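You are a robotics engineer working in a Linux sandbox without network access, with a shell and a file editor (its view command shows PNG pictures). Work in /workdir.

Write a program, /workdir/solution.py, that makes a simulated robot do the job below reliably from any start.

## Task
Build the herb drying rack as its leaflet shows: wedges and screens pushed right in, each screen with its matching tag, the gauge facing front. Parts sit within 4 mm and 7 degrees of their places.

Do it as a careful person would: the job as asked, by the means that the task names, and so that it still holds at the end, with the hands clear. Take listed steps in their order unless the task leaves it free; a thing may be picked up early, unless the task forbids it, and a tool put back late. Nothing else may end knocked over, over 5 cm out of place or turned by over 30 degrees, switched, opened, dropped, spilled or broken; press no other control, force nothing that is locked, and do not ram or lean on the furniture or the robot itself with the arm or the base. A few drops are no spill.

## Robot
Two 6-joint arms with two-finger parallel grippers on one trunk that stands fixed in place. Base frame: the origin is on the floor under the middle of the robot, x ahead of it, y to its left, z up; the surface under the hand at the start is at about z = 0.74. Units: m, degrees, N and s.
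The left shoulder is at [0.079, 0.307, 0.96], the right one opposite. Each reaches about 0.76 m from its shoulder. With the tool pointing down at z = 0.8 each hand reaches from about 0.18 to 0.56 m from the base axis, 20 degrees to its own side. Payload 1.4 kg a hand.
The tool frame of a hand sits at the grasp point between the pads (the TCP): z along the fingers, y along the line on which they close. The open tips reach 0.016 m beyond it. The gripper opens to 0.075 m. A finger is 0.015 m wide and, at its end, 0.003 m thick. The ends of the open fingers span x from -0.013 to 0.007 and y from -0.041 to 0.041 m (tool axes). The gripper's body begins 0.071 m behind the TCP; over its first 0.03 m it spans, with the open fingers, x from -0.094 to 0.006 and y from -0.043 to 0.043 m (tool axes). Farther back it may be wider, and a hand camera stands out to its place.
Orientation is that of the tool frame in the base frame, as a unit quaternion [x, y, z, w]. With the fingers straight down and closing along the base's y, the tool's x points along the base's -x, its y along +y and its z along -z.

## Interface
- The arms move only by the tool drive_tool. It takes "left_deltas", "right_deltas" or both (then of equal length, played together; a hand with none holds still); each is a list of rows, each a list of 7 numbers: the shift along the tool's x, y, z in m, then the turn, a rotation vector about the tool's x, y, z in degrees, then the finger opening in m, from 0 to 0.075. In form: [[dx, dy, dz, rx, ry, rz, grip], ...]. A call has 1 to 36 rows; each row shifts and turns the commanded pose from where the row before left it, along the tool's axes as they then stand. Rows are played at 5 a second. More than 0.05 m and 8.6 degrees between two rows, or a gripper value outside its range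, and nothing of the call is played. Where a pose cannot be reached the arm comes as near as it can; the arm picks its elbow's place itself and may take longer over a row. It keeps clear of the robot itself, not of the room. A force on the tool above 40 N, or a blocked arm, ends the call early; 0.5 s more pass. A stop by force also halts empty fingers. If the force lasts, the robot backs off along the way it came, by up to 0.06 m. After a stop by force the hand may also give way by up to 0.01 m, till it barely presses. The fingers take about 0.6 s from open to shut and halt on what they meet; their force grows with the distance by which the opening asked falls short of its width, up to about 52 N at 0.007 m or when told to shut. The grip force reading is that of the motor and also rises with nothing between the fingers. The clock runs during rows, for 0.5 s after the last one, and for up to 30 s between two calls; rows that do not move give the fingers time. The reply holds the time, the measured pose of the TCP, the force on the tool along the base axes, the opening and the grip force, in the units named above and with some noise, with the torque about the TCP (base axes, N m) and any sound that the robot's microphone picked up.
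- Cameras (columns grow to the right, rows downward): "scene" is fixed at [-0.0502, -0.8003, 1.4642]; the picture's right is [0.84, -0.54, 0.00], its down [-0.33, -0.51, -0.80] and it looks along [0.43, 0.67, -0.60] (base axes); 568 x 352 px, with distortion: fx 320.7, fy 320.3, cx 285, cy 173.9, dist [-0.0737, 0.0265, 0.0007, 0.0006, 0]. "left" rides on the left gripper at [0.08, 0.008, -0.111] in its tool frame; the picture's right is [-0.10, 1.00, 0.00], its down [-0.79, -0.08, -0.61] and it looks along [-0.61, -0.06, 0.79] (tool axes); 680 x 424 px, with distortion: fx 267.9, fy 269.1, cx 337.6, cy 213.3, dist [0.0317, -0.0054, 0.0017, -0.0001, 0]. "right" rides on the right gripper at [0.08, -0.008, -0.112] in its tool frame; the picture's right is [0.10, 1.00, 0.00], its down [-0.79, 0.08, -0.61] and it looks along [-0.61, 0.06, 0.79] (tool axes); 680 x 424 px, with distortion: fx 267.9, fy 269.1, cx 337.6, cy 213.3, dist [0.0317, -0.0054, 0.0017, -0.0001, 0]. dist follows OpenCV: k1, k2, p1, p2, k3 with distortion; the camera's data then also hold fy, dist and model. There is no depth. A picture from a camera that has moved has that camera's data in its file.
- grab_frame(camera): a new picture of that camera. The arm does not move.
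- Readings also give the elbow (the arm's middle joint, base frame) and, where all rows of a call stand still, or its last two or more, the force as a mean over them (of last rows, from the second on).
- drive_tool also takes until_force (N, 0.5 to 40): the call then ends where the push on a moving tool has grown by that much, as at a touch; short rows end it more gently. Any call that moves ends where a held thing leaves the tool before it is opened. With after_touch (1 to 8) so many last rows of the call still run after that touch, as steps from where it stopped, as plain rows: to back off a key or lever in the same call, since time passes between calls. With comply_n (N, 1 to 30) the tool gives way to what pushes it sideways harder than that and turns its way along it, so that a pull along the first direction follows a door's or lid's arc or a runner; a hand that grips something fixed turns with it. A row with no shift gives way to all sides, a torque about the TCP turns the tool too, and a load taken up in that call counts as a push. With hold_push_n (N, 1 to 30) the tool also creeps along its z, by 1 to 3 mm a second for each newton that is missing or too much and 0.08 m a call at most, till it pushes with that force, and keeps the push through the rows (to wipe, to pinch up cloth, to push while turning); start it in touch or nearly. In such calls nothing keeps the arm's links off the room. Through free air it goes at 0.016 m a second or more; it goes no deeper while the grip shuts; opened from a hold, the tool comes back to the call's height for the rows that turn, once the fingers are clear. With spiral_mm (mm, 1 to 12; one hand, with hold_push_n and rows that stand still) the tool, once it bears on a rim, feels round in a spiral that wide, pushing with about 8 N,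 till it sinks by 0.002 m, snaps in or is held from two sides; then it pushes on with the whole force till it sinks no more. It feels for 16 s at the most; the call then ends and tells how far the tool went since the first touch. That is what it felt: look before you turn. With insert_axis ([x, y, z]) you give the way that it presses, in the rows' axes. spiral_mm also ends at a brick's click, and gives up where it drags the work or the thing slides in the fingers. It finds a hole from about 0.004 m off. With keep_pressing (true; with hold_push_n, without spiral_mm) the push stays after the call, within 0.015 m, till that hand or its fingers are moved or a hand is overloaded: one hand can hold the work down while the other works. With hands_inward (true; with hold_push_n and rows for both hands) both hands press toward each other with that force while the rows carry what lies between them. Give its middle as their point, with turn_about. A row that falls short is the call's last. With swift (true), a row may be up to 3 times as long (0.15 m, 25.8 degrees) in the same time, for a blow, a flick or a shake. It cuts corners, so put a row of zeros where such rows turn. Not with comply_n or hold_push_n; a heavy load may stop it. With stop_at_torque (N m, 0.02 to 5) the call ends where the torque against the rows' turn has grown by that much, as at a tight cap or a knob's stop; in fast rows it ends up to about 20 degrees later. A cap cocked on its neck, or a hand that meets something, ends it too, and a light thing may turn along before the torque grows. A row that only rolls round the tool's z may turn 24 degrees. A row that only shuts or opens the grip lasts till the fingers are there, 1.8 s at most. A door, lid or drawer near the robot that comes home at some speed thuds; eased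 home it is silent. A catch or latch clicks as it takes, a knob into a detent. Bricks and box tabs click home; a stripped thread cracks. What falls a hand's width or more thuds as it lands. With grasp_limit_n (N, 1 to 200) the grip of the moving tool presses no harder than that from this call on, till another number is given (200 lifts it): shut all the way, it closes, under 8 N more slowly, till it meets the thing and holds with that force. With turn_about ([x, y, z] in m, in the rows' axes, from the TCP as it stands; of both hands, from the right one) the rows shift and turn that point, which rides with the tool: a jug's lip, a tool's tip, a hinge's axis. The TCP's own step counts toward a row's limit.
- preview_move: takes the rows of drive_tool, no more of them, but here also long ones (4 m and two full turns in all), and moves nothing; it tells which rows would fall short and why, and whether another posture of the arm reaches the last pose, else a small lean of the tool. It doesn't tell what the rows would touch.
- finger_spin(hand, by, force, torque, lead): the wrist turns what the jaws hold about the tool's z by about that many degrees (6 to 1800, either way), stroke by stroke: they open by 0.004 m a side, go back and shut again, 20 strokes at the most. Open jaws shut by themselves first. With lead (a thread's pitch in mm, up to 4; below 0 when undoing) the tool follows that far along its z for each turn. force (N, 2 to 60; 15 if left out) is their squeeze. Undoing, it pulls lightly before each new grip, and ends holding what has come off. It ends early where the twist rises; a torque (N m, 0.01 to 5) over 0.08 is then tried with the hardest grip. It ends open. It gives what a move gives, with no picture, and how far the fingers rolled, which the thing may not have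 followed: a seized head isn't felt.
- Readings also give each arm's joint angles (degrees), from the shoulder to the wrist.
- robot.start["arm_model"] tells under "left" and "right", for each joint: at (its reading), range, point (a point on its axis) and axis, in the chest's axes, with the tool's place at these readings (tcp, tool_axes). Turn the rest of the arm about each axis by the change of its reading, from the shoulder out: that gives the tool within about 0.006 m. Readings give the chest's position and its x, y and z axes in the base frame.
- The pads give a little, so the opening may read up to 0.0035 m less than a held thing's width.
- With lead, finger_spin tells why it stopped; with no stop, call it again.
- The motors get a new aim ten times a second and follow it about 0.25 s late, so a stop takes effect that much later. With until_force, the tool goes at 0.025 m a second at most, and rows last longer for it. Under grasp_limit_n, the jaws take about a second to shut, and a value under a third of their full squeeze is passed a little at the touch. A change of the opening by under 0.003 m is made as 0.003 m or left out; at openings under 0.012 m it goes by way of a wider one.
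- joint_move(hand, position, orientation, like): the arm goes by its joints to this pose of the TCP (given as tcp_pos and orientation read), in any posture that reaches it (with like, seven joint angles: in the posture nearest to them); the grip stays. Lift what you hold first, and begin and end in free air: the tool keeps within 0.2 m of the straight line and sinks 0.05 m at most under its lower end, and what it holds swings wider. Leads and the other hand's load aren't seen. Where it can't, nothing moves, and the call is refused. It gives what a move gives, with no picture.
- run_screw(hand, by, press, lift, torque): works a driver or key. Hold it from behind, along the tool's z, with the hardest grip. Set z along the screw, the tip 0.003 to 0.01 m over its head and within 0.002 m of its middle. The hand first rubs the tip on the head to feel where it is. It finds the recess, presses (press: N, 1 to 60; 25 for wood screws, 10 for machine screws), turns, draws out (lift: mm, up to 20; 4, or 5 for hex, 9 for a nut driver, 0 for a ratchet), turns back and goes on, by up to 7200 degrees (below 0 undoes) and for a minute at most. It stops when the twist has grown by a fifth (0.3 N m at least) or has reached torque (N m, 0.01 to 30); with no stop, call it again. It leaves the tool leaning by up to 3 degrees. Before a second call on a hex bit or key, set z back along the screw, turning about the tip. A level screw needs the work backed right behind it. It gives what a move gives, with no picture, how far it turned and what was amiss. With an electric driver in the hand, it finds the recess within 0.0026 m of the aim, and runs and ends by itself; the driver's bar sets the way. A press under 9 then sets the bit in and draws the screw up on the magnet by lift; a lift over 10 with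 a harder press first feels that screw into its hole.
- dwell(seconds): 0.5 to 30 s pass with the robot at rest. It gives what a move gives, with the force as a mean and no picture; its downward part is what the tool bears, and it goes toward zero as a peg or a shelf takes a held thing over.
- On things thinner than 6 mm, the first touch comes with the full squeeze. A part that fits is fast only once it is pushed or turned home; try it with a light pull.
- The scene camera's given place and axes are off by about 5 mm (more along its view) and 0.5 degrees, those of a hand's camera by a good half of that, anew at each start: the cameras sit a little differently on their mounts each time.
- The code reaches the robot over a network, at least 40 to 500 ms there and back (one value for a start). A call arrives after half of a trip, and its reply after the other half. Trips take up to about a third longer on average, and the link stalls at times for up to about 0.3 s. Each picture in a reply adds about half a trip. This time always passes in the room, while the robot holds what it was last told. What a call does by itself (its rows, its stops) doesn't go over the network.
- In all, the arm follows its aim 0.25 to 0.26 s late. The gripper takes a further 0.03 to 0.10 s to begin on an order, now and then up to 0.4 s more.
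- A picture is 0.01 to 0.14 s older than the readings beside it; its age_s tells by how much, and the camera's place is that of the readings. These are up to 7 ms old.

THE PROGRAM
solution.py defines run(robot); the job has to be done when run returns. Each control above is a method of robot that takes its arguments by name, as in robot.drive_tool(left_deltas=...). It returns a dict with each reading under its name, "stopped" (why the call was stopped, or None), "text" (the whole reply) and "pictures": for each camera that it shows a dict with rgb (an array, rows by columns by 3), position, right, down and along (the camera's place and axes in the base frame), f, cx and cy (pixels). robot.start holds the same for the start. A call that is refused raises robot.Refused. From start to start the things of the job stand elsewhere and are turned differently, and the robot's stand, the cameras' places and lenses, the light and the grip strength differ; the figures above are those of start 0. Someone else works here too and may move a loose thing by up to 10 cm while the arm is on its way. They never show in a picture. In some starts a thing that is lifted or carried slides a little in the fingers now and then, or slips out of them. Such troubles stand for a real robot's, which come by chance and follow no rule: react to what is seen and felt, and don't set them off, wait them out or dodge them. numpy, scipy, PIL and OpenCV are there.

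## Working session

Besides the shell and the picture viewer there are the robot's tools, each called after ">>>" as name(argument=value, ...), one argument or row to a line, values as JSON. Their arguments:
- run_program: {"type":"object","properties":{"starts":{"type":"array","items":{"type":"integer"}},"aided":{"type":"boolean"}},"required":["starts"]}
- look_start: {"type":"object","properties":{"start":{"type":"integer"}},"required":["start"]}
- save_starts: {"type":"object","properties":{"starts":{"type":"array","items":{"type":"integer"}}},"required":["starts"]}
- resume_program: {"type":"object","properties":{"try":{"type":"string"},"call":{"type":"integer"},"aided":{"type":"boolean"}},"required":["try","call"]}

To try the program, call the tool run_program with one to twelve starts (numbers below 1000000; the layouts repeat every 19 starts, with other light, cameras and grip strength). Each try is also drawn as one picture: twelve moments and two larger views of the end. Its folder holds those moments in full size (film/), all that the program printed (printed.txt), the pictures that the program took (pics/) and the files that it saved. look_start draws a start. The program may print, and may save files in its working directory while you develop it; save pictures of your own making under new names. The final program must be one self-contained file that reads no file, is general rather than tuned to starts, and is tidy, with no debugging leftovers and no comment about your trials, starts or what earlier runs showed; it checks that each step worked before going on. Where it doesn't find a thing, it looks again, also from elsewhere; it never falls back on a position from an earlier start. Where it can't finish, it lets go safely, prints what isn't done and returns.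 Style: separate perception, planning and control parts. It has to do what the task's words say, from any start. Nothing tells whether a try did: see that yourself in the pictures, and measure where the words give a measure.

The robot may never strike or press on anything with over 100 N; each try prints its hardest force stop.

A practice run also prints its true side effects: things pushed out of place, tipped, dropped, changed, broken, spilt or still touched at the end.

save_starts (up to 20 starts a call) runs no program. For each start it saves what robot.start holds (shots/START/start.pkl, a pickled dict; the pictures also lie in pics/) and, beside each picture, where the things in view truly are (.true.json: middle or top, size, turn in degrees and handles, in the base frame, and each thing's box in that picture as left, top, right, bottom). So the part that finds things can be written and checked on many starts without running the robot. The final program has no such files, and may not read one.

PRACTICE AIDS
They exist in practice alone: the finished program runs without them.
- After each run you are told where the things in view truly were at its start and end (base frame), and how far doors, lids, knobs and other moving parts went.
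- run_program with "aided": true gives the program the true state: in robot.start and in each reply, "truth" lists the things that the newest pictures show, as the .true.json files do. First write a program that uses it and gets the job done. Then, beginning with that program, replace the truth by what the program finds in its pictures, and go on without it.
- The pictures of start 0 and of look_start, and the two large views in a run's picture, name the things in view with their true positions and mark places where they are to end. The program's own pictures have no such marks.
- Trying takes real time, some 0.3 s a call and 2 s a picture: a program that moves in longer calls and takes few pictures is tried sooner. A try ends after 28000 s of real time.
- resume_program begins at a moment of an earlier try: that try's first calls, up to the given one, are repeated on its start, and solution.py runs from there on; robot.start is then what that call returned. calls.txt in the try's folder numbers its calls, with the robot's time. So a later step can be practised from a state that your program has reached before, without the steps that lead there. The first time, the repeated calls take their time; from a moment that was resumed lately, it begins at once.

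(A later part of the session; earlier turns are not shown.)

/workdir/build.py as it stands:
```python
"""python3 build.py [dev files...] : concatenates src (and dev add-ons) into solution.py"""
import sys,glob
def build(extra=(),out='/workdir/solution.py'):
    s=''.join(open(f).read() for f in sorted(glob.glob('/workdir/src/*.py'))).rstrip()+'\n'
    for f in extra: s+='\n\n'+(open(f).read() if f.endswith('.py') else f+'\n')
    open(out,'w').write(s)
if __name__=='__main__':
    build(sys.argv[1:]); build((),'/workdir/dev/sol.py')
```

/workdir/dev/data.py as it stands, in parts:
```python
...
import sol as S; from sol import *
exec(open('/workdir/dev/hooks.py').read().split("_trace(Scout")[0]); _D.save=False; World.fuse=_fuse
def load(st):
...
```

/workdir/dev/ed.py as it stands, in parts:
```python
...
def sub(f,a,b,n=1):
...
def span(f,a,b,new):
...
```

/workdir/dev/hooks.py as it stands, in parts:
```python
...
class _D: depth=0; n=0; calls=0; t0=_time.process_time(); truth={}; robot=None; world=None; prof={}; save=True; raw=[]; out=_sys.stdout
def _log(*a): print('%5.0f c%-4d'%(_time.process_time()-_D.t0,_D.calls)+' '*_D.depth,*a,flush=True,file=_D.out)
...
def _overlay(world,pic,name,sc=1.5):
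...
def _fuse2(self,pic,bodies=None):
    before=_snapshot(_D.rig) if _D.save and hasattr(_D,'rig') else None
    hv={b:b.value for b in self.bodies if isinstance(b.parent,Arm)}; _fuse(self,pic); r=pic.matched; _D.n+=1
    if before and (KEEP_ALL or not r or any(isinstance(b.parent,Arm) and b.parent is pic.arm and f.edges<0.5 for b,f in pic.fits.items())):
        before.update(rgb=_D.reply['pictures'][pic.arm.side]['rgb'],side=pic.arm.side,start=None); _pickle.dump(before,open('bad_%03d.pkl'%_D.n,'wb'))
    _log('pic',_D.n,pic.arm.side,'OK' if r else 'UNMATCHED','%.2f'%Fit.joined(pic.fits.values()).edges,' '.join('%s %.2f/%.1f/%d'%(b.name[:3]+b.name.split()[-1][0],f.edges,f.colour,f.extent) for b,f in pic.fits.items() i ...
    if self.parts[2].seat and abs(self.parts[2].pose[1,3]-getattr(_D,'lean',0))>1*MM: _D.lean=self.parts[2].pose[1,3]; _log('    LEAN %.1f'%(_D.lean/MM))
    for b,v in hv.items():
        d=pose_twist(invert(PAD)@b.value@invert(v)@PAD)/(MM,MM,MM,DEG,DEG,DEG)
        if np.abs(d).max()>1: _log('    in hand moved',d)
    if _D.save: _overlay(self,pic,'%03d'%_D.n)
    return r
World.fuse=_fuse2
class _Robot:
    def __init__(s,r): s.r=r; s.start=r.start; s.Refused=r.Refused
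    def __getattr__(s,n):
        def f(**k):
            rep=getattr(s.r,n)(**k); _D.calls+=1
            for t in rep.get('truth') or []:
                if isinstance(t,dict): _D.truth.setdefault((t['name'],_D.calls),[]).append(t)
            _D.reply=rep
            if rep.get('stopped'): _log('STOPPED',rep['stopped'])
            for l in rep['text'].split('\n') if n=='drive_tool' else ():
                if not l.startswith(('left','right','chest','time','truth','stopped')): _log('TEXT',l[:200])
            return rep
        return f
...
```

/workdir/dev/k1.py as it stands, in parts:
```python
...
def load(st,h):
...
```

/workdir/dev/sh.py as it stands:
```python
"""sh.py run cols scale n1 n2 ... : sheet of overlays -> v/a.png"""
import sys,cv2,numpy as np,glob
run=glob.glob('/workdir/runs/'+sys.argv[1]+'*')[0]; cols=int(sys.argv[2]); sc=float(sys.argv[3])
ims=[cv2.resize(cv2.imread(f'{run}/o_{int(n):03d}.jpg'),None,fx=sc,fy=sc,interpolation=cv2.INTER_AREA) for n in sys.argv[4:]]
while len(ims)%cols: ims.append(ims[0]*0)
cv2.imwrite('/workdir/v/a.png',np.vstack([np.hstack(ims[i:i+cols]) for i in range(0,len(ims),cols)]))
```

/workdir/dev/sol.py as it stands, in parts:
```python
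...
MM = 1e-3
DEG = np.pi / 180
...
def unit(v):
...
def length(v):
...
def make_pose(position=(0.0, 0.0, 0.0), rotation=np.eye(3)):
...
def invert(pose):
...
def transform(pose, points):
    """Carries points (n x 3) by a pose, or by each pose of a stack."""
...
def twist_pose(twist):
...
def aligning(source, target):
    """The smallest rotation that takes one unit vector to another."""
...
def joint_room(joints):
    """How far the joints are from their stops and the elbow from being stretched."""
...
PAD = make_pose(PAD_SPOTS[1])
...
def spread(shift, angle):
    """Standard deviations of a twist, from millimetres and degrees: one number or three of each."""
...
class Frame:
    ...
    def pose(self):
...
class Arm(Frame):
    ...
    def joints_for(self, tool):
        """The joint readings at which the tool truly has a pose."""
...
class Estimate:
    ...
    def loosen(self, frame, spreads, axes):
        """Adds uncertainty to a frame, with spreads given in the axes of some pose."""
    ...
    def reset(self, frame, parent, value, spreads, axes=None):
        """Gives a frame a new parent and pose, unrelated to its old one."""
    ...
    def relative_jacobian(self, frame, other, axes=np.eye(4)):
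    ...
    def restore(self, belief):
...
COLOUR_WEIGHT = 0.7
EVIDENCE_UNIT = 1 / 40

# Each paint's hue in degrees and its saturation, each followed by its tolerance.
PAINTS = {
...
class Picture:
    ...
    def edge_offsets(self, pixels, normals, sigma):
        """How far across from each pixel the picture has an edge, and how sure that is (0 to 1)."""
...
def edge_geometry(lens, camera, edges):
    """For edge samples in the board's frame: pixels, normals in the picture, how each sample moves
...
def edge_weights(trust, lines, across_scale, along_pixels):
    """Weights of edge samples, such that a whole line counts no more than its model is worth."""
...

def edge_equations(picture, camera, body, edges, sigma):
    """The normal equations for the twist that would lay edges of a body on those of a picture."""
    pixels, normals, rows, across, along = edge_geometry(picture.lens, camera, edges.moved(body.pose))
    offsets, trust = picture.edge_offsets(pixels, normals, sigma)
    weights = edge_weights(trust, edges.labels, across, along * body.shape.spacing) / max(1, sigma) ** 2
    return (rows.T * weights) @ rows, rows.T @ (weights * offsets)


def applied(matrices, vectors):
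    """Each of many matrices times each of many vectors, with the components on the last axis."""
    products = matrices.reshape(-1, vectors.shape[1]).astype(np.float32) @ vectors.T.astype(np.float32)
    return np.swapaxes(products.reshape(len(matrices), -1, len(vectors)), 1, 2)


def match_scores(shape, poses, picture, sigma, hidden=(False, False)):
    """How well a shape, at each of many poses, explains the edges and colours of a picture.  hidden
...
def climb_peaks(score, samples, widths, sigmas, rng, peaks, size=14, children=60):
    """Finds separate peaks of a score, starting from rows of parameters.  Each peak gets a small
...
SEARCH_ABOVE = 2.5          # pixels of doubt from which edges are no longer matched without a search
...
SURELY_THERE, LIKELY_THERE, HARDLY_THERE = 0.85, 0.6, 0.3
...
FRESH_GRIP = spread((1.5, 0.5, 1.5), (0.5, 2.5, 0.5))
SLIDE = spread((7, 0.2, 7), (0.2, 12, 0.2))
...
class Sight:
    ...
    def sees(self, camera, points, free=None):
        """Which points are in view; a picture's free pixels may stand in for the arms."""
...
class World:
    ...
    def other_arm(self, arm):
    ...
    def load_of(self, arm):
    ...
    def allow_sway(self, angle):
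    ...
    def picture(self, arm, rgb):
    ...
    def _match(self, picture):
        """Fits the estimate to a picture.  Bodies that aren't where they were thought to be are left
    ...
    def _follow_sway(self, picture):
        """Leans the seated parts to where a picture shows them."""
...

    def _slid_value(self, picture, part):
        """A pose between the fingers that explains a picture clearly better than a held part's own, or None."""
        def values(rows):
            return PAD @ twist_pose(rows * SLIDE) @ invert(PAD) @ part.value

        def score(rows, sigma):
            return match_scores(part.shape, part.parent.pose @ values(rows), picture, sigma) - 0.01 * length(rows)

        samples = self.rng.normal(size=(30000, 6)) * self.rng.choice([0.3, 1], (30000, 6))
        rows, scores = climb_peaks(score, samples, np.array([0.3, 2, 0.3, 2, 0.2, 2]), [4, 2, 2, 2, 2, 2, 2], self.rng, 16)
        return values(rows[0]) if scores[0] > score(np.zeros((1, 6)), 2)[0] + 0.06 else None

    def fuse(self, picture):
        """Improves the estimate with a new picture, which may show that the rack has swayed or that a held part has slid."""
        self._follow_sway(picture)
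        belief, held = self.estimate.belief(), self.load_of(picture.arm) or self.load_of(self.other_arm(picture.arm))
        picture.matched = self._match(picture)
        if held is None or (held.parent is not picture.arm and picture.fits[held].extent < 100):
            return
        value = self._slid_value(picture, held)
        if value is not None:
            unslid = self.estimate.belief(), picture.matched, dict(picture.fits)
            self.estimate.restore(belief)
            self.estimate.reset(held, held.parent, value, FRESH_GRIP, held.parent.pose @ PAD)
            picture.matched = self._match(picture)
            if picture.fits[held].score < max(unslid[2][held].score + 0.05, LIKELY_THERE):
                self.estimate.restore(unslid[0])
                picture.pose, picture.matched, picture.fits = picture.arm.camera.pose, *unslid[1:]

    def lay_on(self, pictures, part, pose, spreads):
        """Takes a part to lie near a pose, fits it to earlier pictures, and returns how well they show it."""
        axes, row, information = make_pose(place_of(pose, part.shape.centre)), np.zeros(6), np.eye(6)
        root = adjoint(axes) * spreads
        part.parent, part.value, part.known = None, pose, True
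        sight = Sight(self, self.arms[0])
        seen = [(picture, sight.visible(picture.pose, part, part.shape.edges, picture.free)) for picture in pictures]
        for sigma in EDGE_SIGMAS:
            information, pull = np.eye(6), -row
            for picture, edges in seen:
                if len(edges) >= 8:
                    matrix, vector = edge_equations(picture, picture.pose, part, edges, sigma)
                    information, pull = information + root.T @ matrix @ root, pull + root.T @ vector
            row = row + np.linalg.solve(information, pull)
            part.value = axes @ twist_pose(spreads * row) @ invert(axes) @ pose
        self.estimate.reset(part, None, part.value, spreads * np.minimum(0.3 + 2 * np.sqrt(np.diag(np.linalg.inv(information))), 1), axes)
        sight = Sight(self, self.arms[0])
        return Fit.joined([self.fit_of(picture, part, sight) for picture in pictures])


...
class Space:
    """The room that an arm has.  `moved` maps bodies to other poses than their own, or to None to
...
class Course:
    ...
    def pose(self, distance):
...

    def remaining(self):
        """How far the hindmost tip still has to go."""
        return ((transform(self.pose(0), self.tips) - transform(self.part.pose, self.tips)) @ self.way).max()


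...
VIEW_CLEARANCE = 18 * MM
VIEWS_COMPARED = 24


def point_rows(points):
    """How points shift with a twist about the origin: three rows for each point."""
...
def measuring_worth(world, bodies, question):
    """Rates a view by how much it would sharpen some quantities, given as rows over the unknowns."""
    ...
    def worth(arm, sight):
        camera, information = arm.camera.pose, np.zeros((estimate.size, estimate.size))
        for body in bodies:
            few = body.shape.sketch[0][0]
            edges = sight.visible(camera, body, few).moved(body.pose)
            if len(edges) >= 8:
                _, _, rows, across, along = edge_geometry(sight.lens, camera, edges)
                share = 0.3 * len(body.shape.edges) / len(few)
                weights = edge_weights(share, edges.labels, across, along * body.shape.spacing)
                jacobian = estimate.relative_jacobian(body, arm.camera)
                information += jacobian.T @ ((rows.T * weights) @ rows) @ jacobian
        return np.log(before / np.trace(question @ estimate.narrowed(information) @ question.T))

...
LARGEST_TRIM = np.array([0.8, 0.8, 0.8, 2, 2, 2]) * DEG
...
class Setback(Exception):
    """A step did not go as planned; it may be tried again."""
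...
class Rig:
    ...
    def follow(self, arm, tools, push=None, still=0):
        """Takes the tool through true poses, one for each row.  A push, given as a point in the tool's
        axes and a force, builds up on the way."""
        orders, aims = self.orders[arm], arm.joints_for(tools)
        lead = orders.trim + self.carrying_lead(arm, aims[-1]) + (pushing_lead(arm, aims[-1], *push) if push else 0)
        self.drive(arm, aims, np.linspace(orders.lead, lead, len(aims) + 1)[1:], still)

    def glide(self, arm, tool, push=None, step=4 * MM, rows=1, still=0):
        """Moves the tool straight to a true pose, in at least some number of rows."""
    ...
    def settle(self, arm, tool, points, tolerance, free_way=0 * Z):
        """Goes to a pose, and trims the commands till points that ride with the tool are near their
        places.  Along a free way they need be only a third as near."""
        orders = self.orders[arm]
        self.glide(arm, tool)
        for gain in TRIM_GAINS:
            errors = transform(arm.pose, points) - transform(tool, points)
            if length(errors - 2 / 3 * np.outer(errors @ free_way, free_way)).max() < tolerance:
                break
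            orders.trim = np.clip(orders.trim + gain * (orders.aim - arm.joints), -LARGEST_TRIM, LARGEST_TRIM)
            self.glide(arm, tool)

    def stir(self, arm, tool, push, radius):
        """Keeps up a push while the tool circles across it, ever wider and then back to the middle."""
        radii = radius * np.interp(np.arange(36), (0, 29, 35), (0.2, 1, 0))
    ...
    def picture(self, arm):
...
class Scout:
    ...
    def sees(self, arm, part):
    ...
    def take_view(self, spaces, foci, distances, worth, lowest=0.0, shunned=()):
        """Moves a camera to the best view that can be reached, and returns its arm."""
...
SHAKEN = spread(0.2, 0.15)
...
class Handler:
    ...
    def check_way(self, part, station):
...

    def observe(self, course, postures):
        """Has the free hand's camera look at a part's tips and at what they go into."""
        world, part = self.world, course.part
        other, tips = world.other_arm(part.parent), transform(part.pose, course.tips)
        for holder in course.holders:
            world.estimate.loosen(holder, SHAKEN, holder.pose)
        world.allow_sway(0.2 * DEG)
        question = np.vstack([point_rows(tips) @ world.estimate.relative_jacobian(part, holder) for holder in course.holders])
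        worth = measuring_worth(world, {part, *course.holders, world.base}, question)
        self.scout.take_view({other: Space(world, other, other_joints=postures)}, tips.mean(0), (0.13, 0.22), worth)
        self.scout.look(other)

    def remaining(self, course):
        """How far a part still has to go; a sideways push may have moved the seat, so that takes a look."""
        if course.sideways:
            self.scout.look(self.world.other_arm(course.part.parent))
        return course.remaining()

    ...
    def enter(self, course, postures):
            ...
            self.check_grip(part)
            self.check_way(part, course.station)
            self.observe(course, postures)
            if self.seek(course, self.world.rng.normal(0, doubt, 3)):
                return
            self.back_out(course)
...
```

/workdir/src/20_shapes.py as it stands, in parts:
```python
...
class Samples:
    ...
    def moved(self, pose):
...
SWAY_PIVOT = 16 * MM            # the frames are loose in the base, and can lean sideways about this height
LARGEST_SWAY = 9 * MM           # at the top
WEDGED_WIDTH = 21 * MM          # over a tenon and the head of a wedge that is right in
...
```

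```bash
cd /workdir && ./lg 023 200 | head -75; ls runs/023_start0 | tr '\n' ' '
```

```text
c122 ==== STEP right wedge
c122 plan wedge r13 c0.88 (-158.1 -361.3 24.7|-58.9 -26.1 0.7) > (68.3 -49.4 244.7|-0.3 -25.3 -0.0) short 12
c122 plan wedge r13 c1.19 (-24.5 -446.8 17.2|30.9 -25.2 -0.3) > (68.2 -49.4 249.7|-0.3 -25.3 -0.0) short 12
c122 take wedge
c125 pic 37 right OK 1.07 wedw 0.87/0.2/340
c127 settle err [-0.5 -0.5 -0.9] f [1.0, -0.2, 0.3] 
c128 width 13.0 force 52
c129 settle err [ 0.1 -0.6 -2. ] f [-0.1, 0.9, -0.2] 
c130 pic 38 right OK 1.15 wedw 0.94/0.3/214
c130 in hand moved [-4.9 -0.3 7.9 -0.7 0.8 0.8]
c130 insert wedge
c132 travel err [-0.4 1.2 1.8] f [0.9, 0.7, 1.0] 
c133 pic 39 right OK 0.72 wedw 0.81/0.6/214
c133 observe 
c136 pic 40 left OK 0.87 wedw 0.38/0.2/65
c136 LEAN -1.0
c136 seek 
c139 settle err [ 0.2 -0.1 0.3] f [0.1, -0.4, -1.4] rem 13.9/12 side [ 0.4 -0. 0.4 0.3 -0. 0.3]
c140 glide err [0.5 1.1 0.3] f [4.7, 2.2, 2.7] rem 1.9/12 side [ 0.4 -0. 1.1 0.5 -0. 1.1]
c141 pic 41 left OK 0.87 wedw -0.06/-0.2/23
c141 LEAN -10.4
c142 stir err [0.9 2.2 2.4] f [-0.4, 1.6, 0.1] rem 11.5/12 side [ 0.9 -0.1 2.1 0.8 -0.1 2.3]
c143 pic 42 left OK 0.87 wedw 0.18/-0.1/58
c144 stir err [0.7 2.3 3.4] f [-1.0, 0.5, -1.1] rem 12.0/12 side [ 0.9 -0.2 3.1 0.8 -0.2 3.4]
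c145 pic 43 left OK 0.88 wedw 0.17/-0.1/63
c145 -> False
c145 back_out 
c147 settle err [-0.1 -0.7 1.7] f [3.5, 0.8, 1.8] rem 18.4/12 side [-0. -0.1 1.7 -0. -0.1 1.8]
c148 pic 44 right OK 0.76 wedw 0.87/0.6/214
c148 LEAN -7.1
c148 observe 
c150 pic 45 left OK 0.97 wedw 0.43/0.7/140
c150 in hand moved [ -5. 0.2 -5.6 0.3 -25. -0.3]
c150 seek 
c159 settle err [24.8 3.9 20.3] f [-0.7, 0.1, 2.0] rem 10.2/12 side [-3.8 -0.1 3.8 -4.1 -0.2 4.8]
c160 glide err [23.1 1.6 19.8] f [-2.1, 0.3, 0.9] rem 2.4/12 side [-4. -0.2 5.1 -4.3 -0.2 5.9]
c161 pic 46 left OK 0.93 wedw 0.56/0.5/230
c161 LEAN -8.9
c161 in hand moved [17.5 -0.3 0.6 -1. -1.9 -0.3]
c161 -> True
c161 advance 
c162 glide err [22.9 10. 28.4] f [5.6, 2.2, 8.3] rem 0.3/12 side [-19.9 -0. 0.8 -20.5 -0.2 2.4]
c163 pic 47 left OK 0.92 wedw 0.78/0.5/236
c163 LEAN -11.3
c163 in hand moved [-3.6 0.5 2.1 -1.5 20.2 -0.7]
c165 stir err [11. -2.1 11.2] f [-1.4, -0.1, -1.2] rem -1.5/12 side [14.1 -0.8 12.8 13.9 -0.8 13. ]
c166 relax err [15. 5.4 18.6] f [-5.6, -2.2, -2.8] rem 5.8/12 side [31.6 -1.9 32.3 31.2 -2. 32.7]
c167 TEXT heard: thud
c169 pic 48 right OK 0.55 sidf 0.30/0.1/234 wedw -0.08/-0.8/266
c169 LEAN -0.2
c169 sits_right wedge
c171 pic 49 right OK 0.79 wedw 0.07/-0.9/318
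c173 pic 50 right OK 0.69 sidf 0.25/0.2/220 wedw 0.08/-0.6/255
c175 pic 51 right OK 0.72 wedw -0.07/-0.9/280
c175 !! Setback the wedge isn't seen in its seat
c175 recover 
c176 locate wedge [right wedge]
c178 pic 52 right OK 0.34 sidf -0.12/0.2/297 wedw 0.10/-0.8/176
c180 pic 53 right OK 0.63 wedw -0.09/-0.9/346
c180 LEAN 0.8
c180 search wedge
c180 scan 0.1300
c182 pic 54 right OK 0.81 
c184 pic 55 right OK 0.76 
c186 pic 56 right OK 0.82 
c188 pic 57 right OK 0.75 
c188 LEAN -0.2
c190 pic 58 right OK 0.80 
c190 find wedge 0.1300
c190 examine wedge (35.5 12.8 36.7|-103.1 -9.6 91.1)
c192 pic 59 left OK 0.58 
c192 LEAN 1.4
c192 -> False
c192 examine wedge (-53.5 -63.5 0.0|-97.5 -0.0 0.0)
c194 pic 60 left OK 0.86 
calls.txt film film.png log.txt o_037.jpg o_038.jpg o_039.jpg o_040.jpg o_041.jpg o_042.jpg o_043.jpg o_044.jpg o_045.jpg o_046.jpg o_047.jpg o_048.jpg o_049.jpg o_050.jpg o_051.jpg o_052.jpg o_053.jpg o_054.jpg o_055.jpg o_056.jpg o_057.jpg o_058.jpg o_059.jpg o_060.jpg o_061.jpg o_062.jpg o_063.jpg o_064.jpg o_065.jpg o_066.jpg o_067.jpg o_068.jpg o_069.jpg o_070.jpg pics printed.txt solution.py start.pkl 
```

```bash
cd /workdir && python3 dev/sh.py 023 2 0.8 37 38 39 40
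```

```text
(no output)
```

View /workdir/v/a.png

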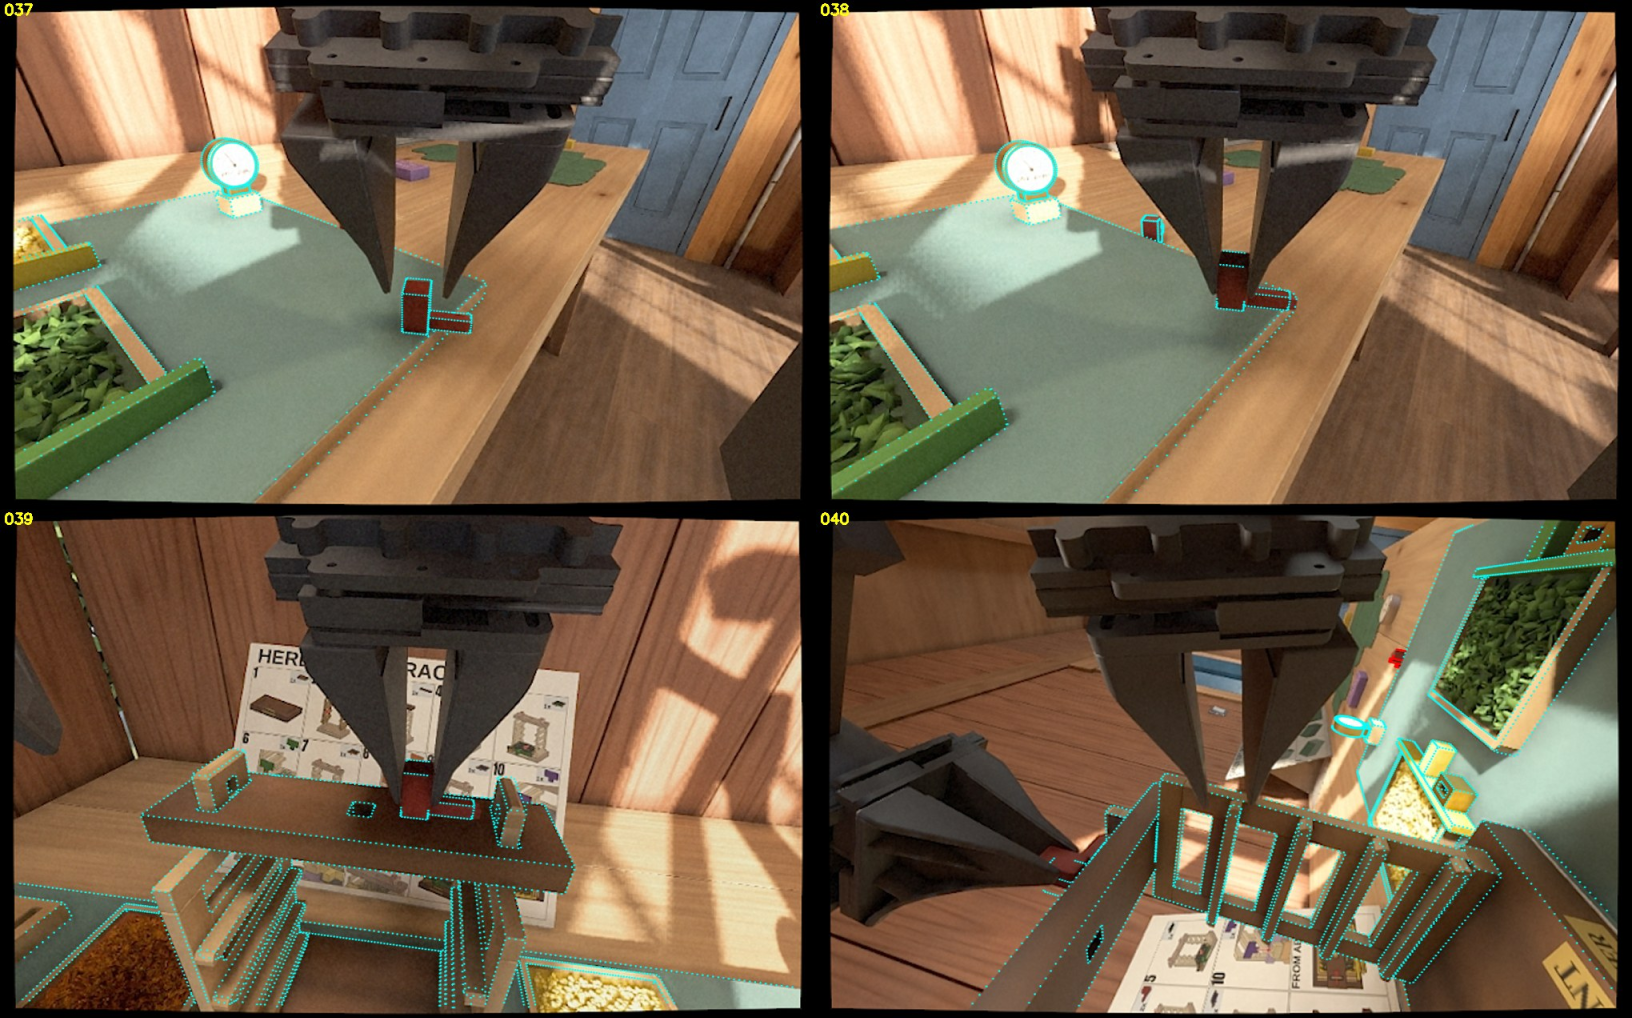

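```bash
cd /workdir && ls runs/023_start0/pics | head -8; cat > dev/zo.py <<'E'
"""zo.py RUN scale n,x,y,half ... : zoomed overlay crops -> v/a.png"""
import sys,cv2,numpy as np,glob
run=glob.glob('/workdir/runs/'+sys.argv[1]+'*')[0]; size=int(sys.argv[2]); ims=[]
for a in sys.argv[3:]:
    n,x,y,h=map(int,a.split(',')); im=cv2.imread(f'{run}/o_{n:03d}.jpg'); im=cv2.copyMakeBorder(im,h,h,h,h,0)
    ims.append(cv2.resize(im[y:y+2*h,x:x+2*h],(size,size),interpolation=cv2.INTER_CUBIC))
cv2.imwrite('/workdir/v/a.png',np.hstack(ims))
E
python3 dev/zo.py 023 480 37,535,380,60 38,540,350,60 40,315,450,60
```

```text
156_right.json
156_right.png
160_right.json
160_right.png
165_right.json
165_right.png
169_right.json
169_right.png
```

View /workdir/v/a.png

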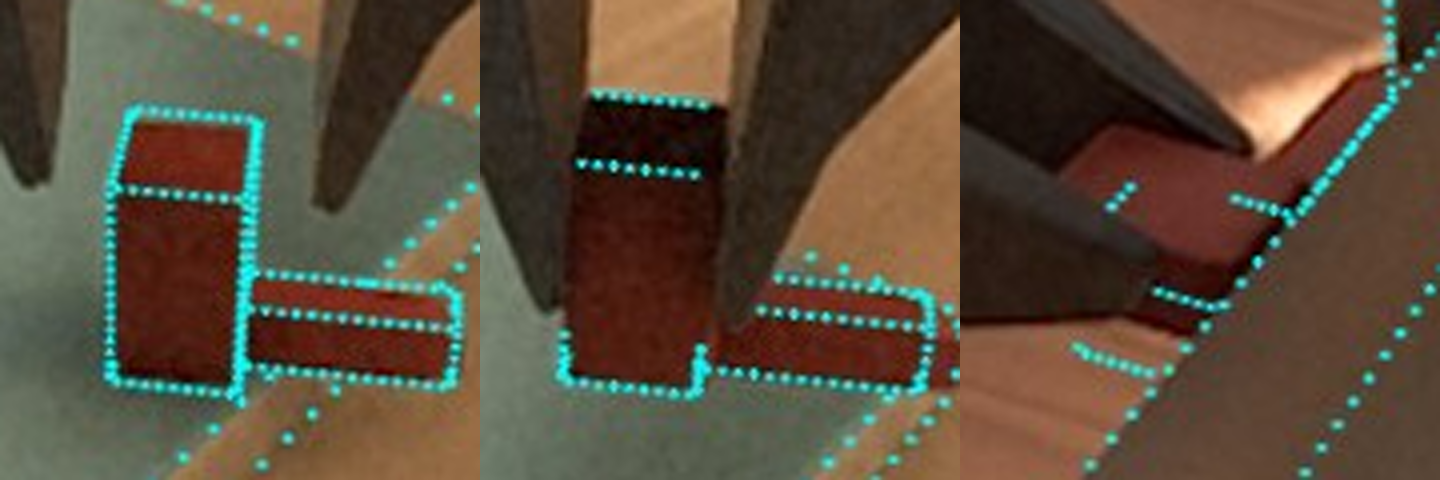

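```bash
cd /workdir && ls shots/0/pics; python3 -c "
import json
d=json.load(open('shots/0/pics/000_scene.true.json'))
print(type(d), d.keys() if isinstance(d,dict) else len(d))
for t in (d['things'] if isinstance(d,dict) else d)[:22]: print(json.dumps(t)[:260])
"; cat dev/ed.py
```

```text
000_left.json
000_left.png
000_left.true.json
000_right.json
000_right.png
000_right.true.json
000_scene.json
000_scene.png
000_scene.true.json
<class 'dict'> dict_keys(['time_s', 'things'])
{"name": "side frame", "centre": [0.575, 0.26, 0.872], "size": [0.022, 0.1, 0.231], "yaw": -95.0, "tilt": 0, "foot_top_z": [0.756, 0.987], "box": [260, 80, 285, 127]}
{"name": "side frame", "centre": [0.57, 0.208, 0.872], "size": [0.022, 0.1, 0.231], "yaw": 85.0, "tilt": 0, "foot_top_z": [0.756, 0.987], "box": [265, 83, 286, 131]}
{"name": "top bar", "centre": [0.474, -0.455, 0.76], "size": [0.196, 0.048, 0.016], "yaw": -5.0, "tilt": 0, "foot_top_z": [0.752, 0.768], "box": [340, 231, 408, 273]}
{"name": "wedge key", "centre": [0.4, -0.573, 0.752], "size": [0.037, 0.014, 0.024], "yaw": 117.0, "tilt": 0, "foot_top_z": [0.74, 0.764], "box": [378, 290, 393, 304]}
{"name": "wedge key", "centre": [0.257, -0.479, 0.764], "size": [0.037, 0.014, 0.024], "yaw": 27.0, "tilt": 0, "foot_top_z": [0.752, 0.776], "box": [312, 285, 323, 303]}
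{"name": "humidity gauge", "centre": [0.498, -0.523, 0.788], "size": [0.044, 0.014, 0.062], "yaw": -95.0, "tilt": 0, "foot_top_z": [0.757, 0.819], "box": [394, 246, 411, 265]}
{"name": "nettle screen", "centre": [0.357, -0.32, 0.76], "size": [0.152, 0.136, 0.016], "yaw": -95.0, "tilt": 0, "foot_top_z": [0.752, 0.768], "handles": [[0.302, -0.315, 0.76]], "box": [284, 213, 344, 262]}
{"name": "nettle tag", "centre": [0.366, 0.22, 0.771], "size": [0.036, 0.004, 0.028], "yaw": -95.0, "tilt": 0, "foot_top_z": [0.757, 0.785]}
{"name": "calendula screen", "centre": [0.551, 0.075, 0.76], "size": [0.152, 0.136, 0.016], "yaw": -95.0, "tilt": 0, "foot_top_z": [0.752, 0.768], "handles": [[0.497, 0.08, 0.76]], "box": [279, 146, 315, 163]}
{"name": "calendula tag", "centre": [0.371, 0.282, 0.771], "size": [0.036, 0.004, 0.028], "yaw": -95.0, "tilt": 0, "foot_top_z": [0.757, 0.785]}
{"name": "lavender screen", "centre": [0.392, 0.089, 0.76], "size": [0.152, 0.136, 0.016], "yaw": -95.0, "tilt": 0, "foot_top_z": [0.752, 0.768], "handles": [[0.337, 0.093, 0.76]], "box": [235, 148, 278, 177]}
{"name": "lavender tag", "centre": [0.435, 0.214, 0.771], "size": [0.036, 0.004, 0.028], "yaw": -95.0, "tilt": 0, "foot_top_z": [0.757, 0.785]}
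{"name": "chamomile screen", "centre": [0.516, -0.334, 0.76], "size": [0.152, 0.136, 0.016], "yaw": -95.0, "tilt": 0, "foot_top_z": [0.752, 0.768], "handles": [[0.462, -0.329, 0.76]], "box": [330, 198, 387, 241]}
{"name": "chamomile tag", "centre": [0.441, 0.276, 0.771], "size": [0.036, 0.004, 0.028], "yaw": -95.0, "tilt": 0, "foot_top_z": [0.757, 0.785]}
{"name": "teal work board", "centre": [0.452, -0.122, 0.757], "size": [0.86, 0.33, 0.034], "yaw": -95.0, "tilt": 0, "foot_top_z": [0.74, 0.774], "box": [216, 130, 430, 319]}
{"name": "rack base", "centre": [0.527, -0.129, 0.765], "size": [0.192, 0.122, 0.026], "yaw": -95.0, "tilt": 0, "foot_top_z": [0.752, 0.778], "box": [294, 159, 349, 205]}
"""tiny edit helper: from ed import sub"""
def sub(f,a,b,n=1):
    p='/workdir/'+(f if '/' in f else __import__('glob').glob('/workdir/src/%s*'%f)[0][9:]); s=open(p).read()
    assert s.count(a)==n or (n==0 and a in s),(f,s.count(a),a[:70]); open(p,'w').write(s.replace(a,b))
def span(f,a,b,new):
    p='/workdir/'+(f if '/' in f else __import__('glob').glob('/workdir/src/%s*'%f)[0][9:]); s=open(p).read()
    i=s.index(a); j=s.index(b,i) if b else len(s); open(p,'w').write(s[:i]+new+s[j:])
```

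```bash
cd /workdir/dev && cat > /tmp/e1.py <<'E'
from ed import *
span('42','def edge_equations','def applied','''def edge_information(lens, camera, edges, rows, weights):
    """The matrix that takes edge offsets to the pull on a body's twist.  Glare and blur make things look
    a little larger or smaller than they are, so size is allowed to tell only so much about distance."""
    middle = edges.points.mean(0)
    sight, size = middle - camera[:3, 3], max(length(edges.points - middle).mean(), 3 * MM)
    swelling = rows[:, :3] @ sight * length(sight) * SIZE_DOUBT / (lens.focal * size)
    weighted = rows.T * weights
    return weighted - np.outer(weighted @ swelling, weights * swelling) / (1 + weights @ swelling ** 2)


def edge_equations(picture, camera, body, edges, sigma):
    """The normal equations for the twist that would lay edges of a body on those of a picture."""
    edges = edges.moved(body.pose)
    pixels, normals, rows, across, along = edge_geometry(picture.lens, camera, edges)
    offsets, trust = picture.edge_offsets(pixels, normals, sigma)
    weights = edge_weights(trust, edges.labels, across, along * body.shape.spacing) / max(1, sigma) ** 2
    pulls = edge_information(picture.lens, camera, edges, rows, weights)
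    return pulls @ rows, pulls @ offsets


''')
sub('42','EVIDENCE_UNIT = 1 / 40\n','EVIDENCE_UNIT = 1 / 40\nSIZE_DOUBT = 0.6            # pixels\n')
sub('54','''                weights = edge_weights(share, edges.labels, across, along * body.shape.spacing)
                jacobian = estimate.relative_jacobian(body, arm.camera)
                information += jacobian.T @ ((rows.T * weights) @ rows) @ jacobian
''','''                weights = edge_weights(0.3 * share, edges.labels, across, along * body.shape.spacing)
                weights *= min(share * along.sum() * body.shape.spacing / AMPLE_EXTENT, 1) ** 3
                jacobian = estimate.relative_jacobian(body, arm.camera)
                information += jacobian.T @ (edge_information(sight.lens, camera, edges, rows, weights) @ rows) @ jacobian
''')
sub('54','share = 0.3 * len(body.shape.edges) / len(few)','share = len(body.shape.edges) / len(few)')
sub('54','VIEWS_COMPARED = 24\n','VIEWS_COMPARED = 24\nAMPLE_EXTENT = 250          # pixels of edges by which a thing is known for sure\n')
sub('20','LARGEST_SWAY = 9 * MM ','LARGEST_SWAY = 11 * MM')
span('44','    def _slid_value','    def lay_on','''    def _slid_value(self, picture, part):
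        """A pose between the fingers that looks unlike a held part's own and explains a picture clearly better, or None."""
        def values(rows):
            return PAD @ twist_pose(rows * SLIDE) @ invert(PAD) @ part.value

        def score(rows, sigma):
            return match_scores(part.shape, part.parent.pose @ values(rows), picture, sigma) - 0.01 * length(rows)

        def pixels(value):
            return picture.lens.pixels(transform(invert(picture.arm.camera.value) @ value, part.shape.probes))

        samples = self.rng.normal(size=(30000, 6)) * self.rng.choice([0.3, 1], (30000, 6))
        rows, scores = climb_peaks(score, samples, np.array([0.3, 2, 0.3, 2, 0.2, 2]), [4, 2, 2, 2, 2, 2, 2], self.rng, 16)
        unlike = np.percentile(length(pixels(values(rows[0])) - pixels(part.value)), 70) > SEARCH_ABOVE
        return values(rows[0]) if unlike and scores[0] > score(np.zeros((1, 6)), 2)[0] + 0.06 else None

    def doubt_depth(self, part):
        """Allows for a held part having slid toward its own hand's camera or away from it, which that can't see."""
        sight = make_pose(part.centre, aligning(Z, unit(part.centre - part.parent.camera.pose[:3, 3])))
        self.estimate.loosen(part, spread((0, 0, 4 if part.shape.small else 1), 0), sight)

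    def fuse(self, picture):
        """Improves the estimate with a new picture, which may show that the rack has swayed or that a held part has slid."""
        self._follow_sway(picture)
        belief, held = self.estimate.belief(), self.load_of(picture.arm)
        picture.matched = self._match(picture)
        value = None if held is None else self._slid_value(picture, held)
        if value is not None:
            unslid = self.estimate.belief(), picture.matched, dict(picture.fits)
            self.estimate.restore(belief)
            self.estimate.reset(held, held.parent, value, FRESH_GRIP, held.parent.pose @ PAD)
            picture.matched = self._match(picture)
            if picture.fits[held].score < max(unslid[2][held].score + 0.05, LIKELY_THERE):
                self.estimate.restore(unslid[0])
                picture.pose, picture.matched, picture.fits = picture.arm.camera.pose, *unslid[1:]

''')
span('74','    def observe','    def remaining','''    def observe(self, course, postures):
        """Has the free hand's camera look at a part's tips and at what they go into."""
        world, part, eyes = self.world, course.part, []
        other, tips = world.other_arm(part.parent), transform(part.pose, course.tips)
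        for holder in course.holders:
            world.estimate.loosen(holder, SHAKEN, holder.pose)
        world.allow_sway(0.2 * DEG)
        while len(eyes) < 3:
            world.doubt_depth(part)
            question = np.vstack([point_rows(tips) @ world.estimate.relative_jacobian(part, holder) for holder in course.holders])
            worth = measuring_worth(world, {part, *course.holders, world.base}, question)
            self.scout.take_view({other: Space(world, other, other_joints=postures)}, tips.mean(0), (0.13, 0.22), worth, shunned=eyes)
            if self.scout.sees(other, part):
                return
            eyes.append(other.camera.pose[:3, 3])

''')
sub('74','''            self.check_way(part, course.station)
            self.observe(course, postures)
''','''            self.observe(course, postures)
            self.check_way(part, course.station)
''')
sub('60','''            if length(errors - 2 / 3 * np.outer(errors @ free_way, free_way)).max() < tolerance:
                break
''','''            if length(errors - 2 / 3 * np.outer(errors @ free_way, free_way)).max() < tolerance:
                return
''')
sub('60','''-LARGEST_TRIM, LARGEST_TRIM)
            self.glide(arm, tool)
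''','''-LARGEST_TRIM, LARGEST_TRIM)
            self.glide(arm, tool)
        if length(transform(arm.pose, points) - transform(tool, points)).max() > tolerance + 5 * MM:
            raise Setback(f"the {arm.side} hand doesn't get to its place")
''')
sub('60','''        orders, aims = self.orders[arm], arm.joints_for(tools)
''','''        orders, aims = self.orders[arm], arm.joints_for(tools)
        if joint_room(aims).min() < min(joint_room(orders.aim), 0) - 2 * DEG:
            raise Setback(f"the {arm.side} arm can't reach that far")
''')
sub('dev/hooks.py','''    if _D.save: _overlay(self,pic,'%03d'%_D.n)
''','''    if _D.save: _overlay(self,pic,'%03d'%_D.n); _errs(self)
''')
sub('dev/hooks.py','''class _Robot:''','''_TN={'wedge':'wedge key','gauge':'humidity gauge'}
def _errs(w):
    ts=[t for t in getattr(_D,'reply',{}).get('truth') or [] if isinstance(t,dict)]
    for t in ts:
        if t['name']=='rack base': _D.base=np.array(t['centre'])
    p=getattr(_D,'part',None); out=[]
    if p is None or not hasattr(_D,'base'): return
    c=getattr(_D,'course',None)
    for b in [p]+([h for h in c.holders if h is not w.base] if c and c.part is p else []):
        cand=[(w.robot.pose[:3,:3]@(t['centre']-_D.base)+w.base.centre,t) for t in ts if t['name']==_TN.get(b.name,b.name)]
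        if cand and b.known:
            q,t=min(cand,key=lambda c:length(c[0]-b.centre))
            if length(q-b.centre)>1.5*MM or b.held and abs(t['tilt']-np.arccos(min(abs(b.pose[2,2]),1))/DEG)>1.5: out.append('%s %s tilt %.0f/%d'%(b.name[:5],(b.centre-q)/MM,np.arccos(min(abs(b.pose[2,2]),1))/DEG,t['tilt']))
    if out: _log('    ERR',*out)
class _Robot:''')
E
PYTHONPATH=. python3 /tmp/e1.py; cd ..; python3 build.py dev/hooks.py dev/traces.py dev/run_steps.py "CK='/workdir/runs/021_start0/ck_top_bar_c122.pkl';STEPS=2;MOST_MOVES=5;KEEP_ALL=True"
```

```text
(no output)
```

>>> resume_program(
  try="021_start0",
  call=122,
  aided=true,
)

```text
start 0: the program ran to its end; ended at 517 s after 60 calls; force stops 0; side effects: dr key1 is still touched; picture: runs/024_start0/film.png
truly, at the start (base frame, m): side frame middle [0.575, 0.26, 0.872], turned -95.0 degrees; side frame middle [0.57, 0.208, 0.872], turned 85.0 degrees; top bar middle [0.474, -0.455, 0.76], turned -5.0 degrees; wedge key middle [0.4, -0.573, 0.752], turned 117.0 degrees; wedge key middle [0.257, -0.479, 0.764], turned 27.0 degrees; humidity gauge middle [0.498, -0.523, 0.788], turned -95.0 degrees; nettle screen middle [0.357, -0.32, 0.76], turned -95.0 degrees; nettle tag middle [0.366, 0.22, 0.771], turned -95.0 degrees; calendula screen middle [0.551, 0.075, 0.76], turned -95.0 degrees; calendula tag middle [0.371, 0.282, 0.771], turned -95.0 degrees; lavender screen middle [0.392, 0.089, 0.76], turned -95.0 degrees; lavender tag middle [0.435, 0.214, 0.771], turned -95.0 degrees; chamomile screen middle [0.516, -0.334, 0.76], turned -95.0 degrees; chamomile tag middle [0.441, 0.276, 0.771], turned -95.0 degrees; teal work board middle [0.452, -0.122, 0.757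], turned -95.0 degrees; rack base middle [0.527, -0.129, 0.765], turned -95.0 degrees
truly, at the end (base frame, m): side frame middle [0.532, -0.054, 0.876], turned -97.0 degrees; side frame middle [0.514, -0.193, 0.878], turned 83.0 degrees; top bar middle [0.524, -0.118, 0.965], turned 83.0 degrees; wedge key middle [0.4, -0.573, 0.752], turned 117.0 degrees; wedge key middle [0.517, -0.171, 0.987], turned 84.0 degrees; humidity gauge middle [0.498, -0.523, 0.788], turned -95.0 degrees; nettle screen middle [0.357, -0.32, 0.76], turned -95.0 degrees; calendula screen middle [0.551, 0.075, 0.76], turned -95.0 degrees; lavender screen middle [0.392, 0.088, 0.76], turned -95.0 degrees; chamomile screen middle [0.516, -0.334, 0.76], turned -95.0 degrees; rack base middle [0.522, -0.131, 0.765], turned -97.0 degrees; teal work board middle [0.452, -0.122, 0.757], turned -95.0 degrees; herb drying rack leaflet middle [0.76, -0.136, 0.873], turned -98.0 degrees
Setback: the wedge is stuck on its way in
Setback: the wedge has shifted in the fingers
Setback: the wedge has shifted in the fingers
Setback: the wedge isn't seen in the hand
Setback: the wedge isn't seen in the hand
GAVE UP right wedge
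```

```bash
cd /workdir && ./lg 024 200 | head -100
```

```text
c122 ==== STEP right wedge
c122 plan wedge r13 c0.88 (-158.1 -361.3 24.7|-58.9 -26.1 0.7) > (68.3 -49.4 244.7|-0.3 -25.3 -0.0) short 12
c122 plan wedge r13 c1.19 (-24.5 -446.8 17.2|30.9 -25.2 -0.3) > (68.2 -49.4 249.7|-0.3 -25.3 -0.0) short 12
c122 take wedge
c125 pic 37 right OK 1.00 wedw 0.95/0.2/334
c127 settle err [ 0. -0.6 -0.6] f [1.7, -2.9, -3.2] 
c128 width 13.0 force 52
c129 settle err [-0.9 0.3 -2. ] f [0.0, 0.1, -1.3] 
c130 pic 38 right OK 1.08 wedw 0.95/0.4/218
c130 in hand moved [-6. -0.6 10.1 -0.5 -0.8 1.2]
c130 ERR wedge [ 4.8 -8.2 -6.6] tilt 2/1
c130 insert wedge
c132 travel err [-1.5 0.7 0.1] f [-0.7, -0.8, -0.6] 
c133 pic 39 right OK 0.70 wedw 0.86/0.7/220
c133 in hand moved [-0.3 -0.3 -0.8 0.1 1.7 0.1]
c133 ERR wedge [ 8.5 -1. -5.8] tilt 1/2
c133 observe 
c135 pic 40 left OK 0.95 wedw 0.23/0.2/183
c135 ERR wedge [ 8.5 -1.1 -5.8] tilt 1/2
c137 pic 41 left OK 1.01 wedw 0.87/0.4/187
c137 in hand moved [ 5.4 0.4 -9.1 -0.5 1.1 -0.3]
c137 seek 
c141 settle err [ 0.1 -0.9 -0.7] f [-1.7, -0.2, -1.2] rem 13.0/12 side [ 0.3 -0. -0.6 0.3 -0. -0.6]
c142 glide err [-0.7 -0.8 -0.3] f [1.4, 1.3, 1.6] rem -2.5/12 side [-0.7 0. 0.9 -0.7 0. 0.9]
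c143 pic 42 left OK 1.00 wedw 1.22/-0.0/36
c143 LEAN -9.8
c143 ERR wedge [-0.6 -0.7 -0.3] tilt 0/2
c143 -> True
c143 advance 
c144 glide err [-0.2 4.6 1.5] f [2.3, 2.7, 1.7] rem 4.9/12 side [-0.4 0. -0.1 -0.5 -0. 0.2]
c145 pic 43 left OK 1.01 wedw 1.24/0.2/33
c145 LEAN -11.9
c146 stir err [-0.1 4.1 0.5] f [1.6, 2.3, 1.8] rem 7.4/12 side [-0.2 0.1 -0.9 -0.4 0. -0.5]
c147 glide err [0.2 5.3 1. ] f [0.1, 3.6, 1.4] rem 5.7/12 side [ 0. 0.1 -0.9 -0.2 0. -0.6]
c148 pic 44 left OK 1.01 wedw 1.06/0.1/31
c148 LEAN -13.6
c148 ERR wedge [ 0.5 -0.6 -0.7] tilt 5/3
c149 stir err [-0.3 4.1 0.4] f [-3.1, 2.0, -1.5] rem 7.1/12 side [-0.3 0.1 -1. -0.6 0. -0.7]
c150 glide err [0.2 5.1 1.1] f [1.2, 4.9, 2.5] rem 5.6/12 side [ 0. 0.1 -0.8 -0.2 0. -0.5]
c151 pic 45 left OK 1.01 wedw 1.26/0.2/35
c151 LEAN -15.1
c151 ERR wedge [ 0.7 -1.6 -0.7] tilt 5/4
c152 stir err [0.2 3.9 0.6] f [5.2, 5.7, 4.2] rem 6.8/12 side [ 0.1 0.1 -0.9 -0.1 0. -0.6]
c153 glide err [0.2 5.3 1.1] f [1.1, 5.7, 2.2] rem 5.8/12 side [ 0. 0.1 -1. -0.2 0. -0.6]
c154 pic 46 left OK 0.98 wedw 1.35/0.2/33
c154 LEAN -16.4
c154 ERR wedge [ 0.7 -1.1 -0.8] tilt 6/4
c155 stir err [-0.1 4.3 0.5] f [-1.1, 3.6, -2.7] rem 7.1/12 side [-0.1 0.1 -1. -0.3 0. -0.6]
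c156 glide err [0.1 5.9 1.3] f [0.8, 5.5, 0.5] rem 6.5/12 side [ 0. 0.1 -0.9 -0.2 0. -0.5]
c157 pic 47 left OK 0.87 wedw 1.32/0.1/37
c158 stir err [-0.2 5. 0.6] f [-0.8, 3.7, 0.3] rem 7.4/12 side [ 0. 0.1 -0.9 -0.3 0. -0.5]
c159 glide err [0.1 6.6 1.5] f [3.7, 4.4, 3.2] rem 7.5/12 side [-0. 0.1 -0.8 -0.3 0. -0.4]
c160 pic 48 left OK 0.86 wedw 1.09/0.1/43
c161 stir err [0.2 5.1 0.8] f [2.4, 4.4, 1.9] rem 7.3/12 side [ 0.3 0.1 -0.8 0. 0. -0.4]
c161 back_out 
c163 settle err [-1.4 -1.5 -1.6] f [-4.0, -1.0, -2.7] rem 17.1/12 side [-1.3 0.1 -1.4 -1.3 0.1 -1.5]
c163 !! Setback the wedge is stuck on its way in
c163 recover 
c164 plan wedge r13 c0.40 (68.0 -52.0 247.2|-1.6 -27.1 3.5) > (69.1 -69.1 245.9|-1.8 -27.4 3.9) short 12
c164 insert wedge
c165 travel err [-1.7 -0.7 -1.9] f [1.8, 0.4, 0.4] rem 18.0/12 side [-1.6 0.2 -1.8 -1.6 0.2 -1.8]
c166 pic 49 right OK 0.81 wedw 0.88/0.6/110
c166 LEAN -7.5
c166 in hand moved [-7.8 0.1 11.5 -0.2 0.5 0.6]
c166 ERR wedge [12.1 0.7 -7. ] tilt 5/3
c166 observe 
c168 pic 50 left OK 1.09 wedw 0.85/0.6/131
c168 in hand moved [ 6.9 0.3 -11.2 -0.2 0.9 -0.3]
c168 ERR wedge [ 0.8 0.6 -0.5] tilt 5/3 side [ 1.4 0.2 -0.6] tilt 2/2
c168 !! Setback the wedge has shifted in the fingers
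c168 recover 
c169 plan wedge r13 c0.40 (67.5 -52.3 247.3|-1.6 -27.4 3.6) > (69.2 -59.2 245.2|-0.0 -28.7 0.4) short 12
c169 insert wedge
c169 park left
c171 travel err [-1.8 -1.1 -1.2] f [-2.5, -0.5, -2.0] rem 17.7/12 side [-1.8 0. -1.2 -1.8 0. -1.2]
c172 pic 51 right OK 0.72 wedw 0.77/0.6/188
c172 LEAN 1.2
c172 in hand moved [ 0.2 -0.6 -0.2 0.3 -2.6 0.1]
c172 observe 
c174 pic 52 left OK 0.81 wedw 0.80/0.7/38
c174 !! Setback the wedge has shifted in the fingers
c174 recover 
c175 plan wedge r13 c0.40 (67.6 -41.7 246.1|-0.1 -28.6 0.4) > (67.9 -46.3 244.6|1.6 -26.7 -2.6) short 12
c175 insert wedge
c176 travel err [-5.2 -4.2 0.7] f [1.2, -0.5, 1.0] rem 13.9/12 side [-5.5 -0. 1. -5.2 -0. 0.6]
c177 pic 53 right UNMATCHED 0.39 sidf 0.17/0.7/1079 wedw 0.71/0.5/183
c177 LEAN 9.2
c177 ERR wedge [-5. -2.3 0.1] tilt 2/3 side [ 2.1 -0.7 -1.2] tilt 3/3
c178 pic 54 right UNMATCHED 0.38 sidf 0.14/0.6/1078 wedw 0.72/0.5/185
c178 ERR wedge [-5. -2.3 0.1] tilt 2/3 side [ 2.1 -0.7 -1.2] tilt 3/3
c178 !! Setback the wedge isn't seen in the hand
c178 recover 
c179 plan wedge r13 c0.40 (62.9 -31.9 246.2|1.2 -26.4 -3.8) > (67.9 -37.8 243.5|2.6 -26.6 -5.0) short 12
c179 insert wedge
c180 travel err [-5.7 -9.2 2.8] f [-2.3, -3.3, -0.2] rem 9.0/12 side [-5.8 0.1 2.2 -5.4 0.1 2.2]
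c181 pic 55 right UNMATCHED 0.44 wedw 0.69/0.5/186
c181 LEAN 11.2
c181 ERR wedge [-4.9 -1.2 -0.2] tilt 3/4 side [ 2.2 -0.6 -2.3] tilt 3/4
c182 pic 56 right UNMATCHED 0.43 wedw 0.64/0.4/186
c182 ERR wedge [-4.9 -1.2 -0.2] tilt 3/4 side [ 2.2 -0.6 -2.3] tilt 3/4
```

```bash
cd /workdir && python3 dev/sh.py 024 2 0.8 41 43 46 50
```

```text
(no output)
```

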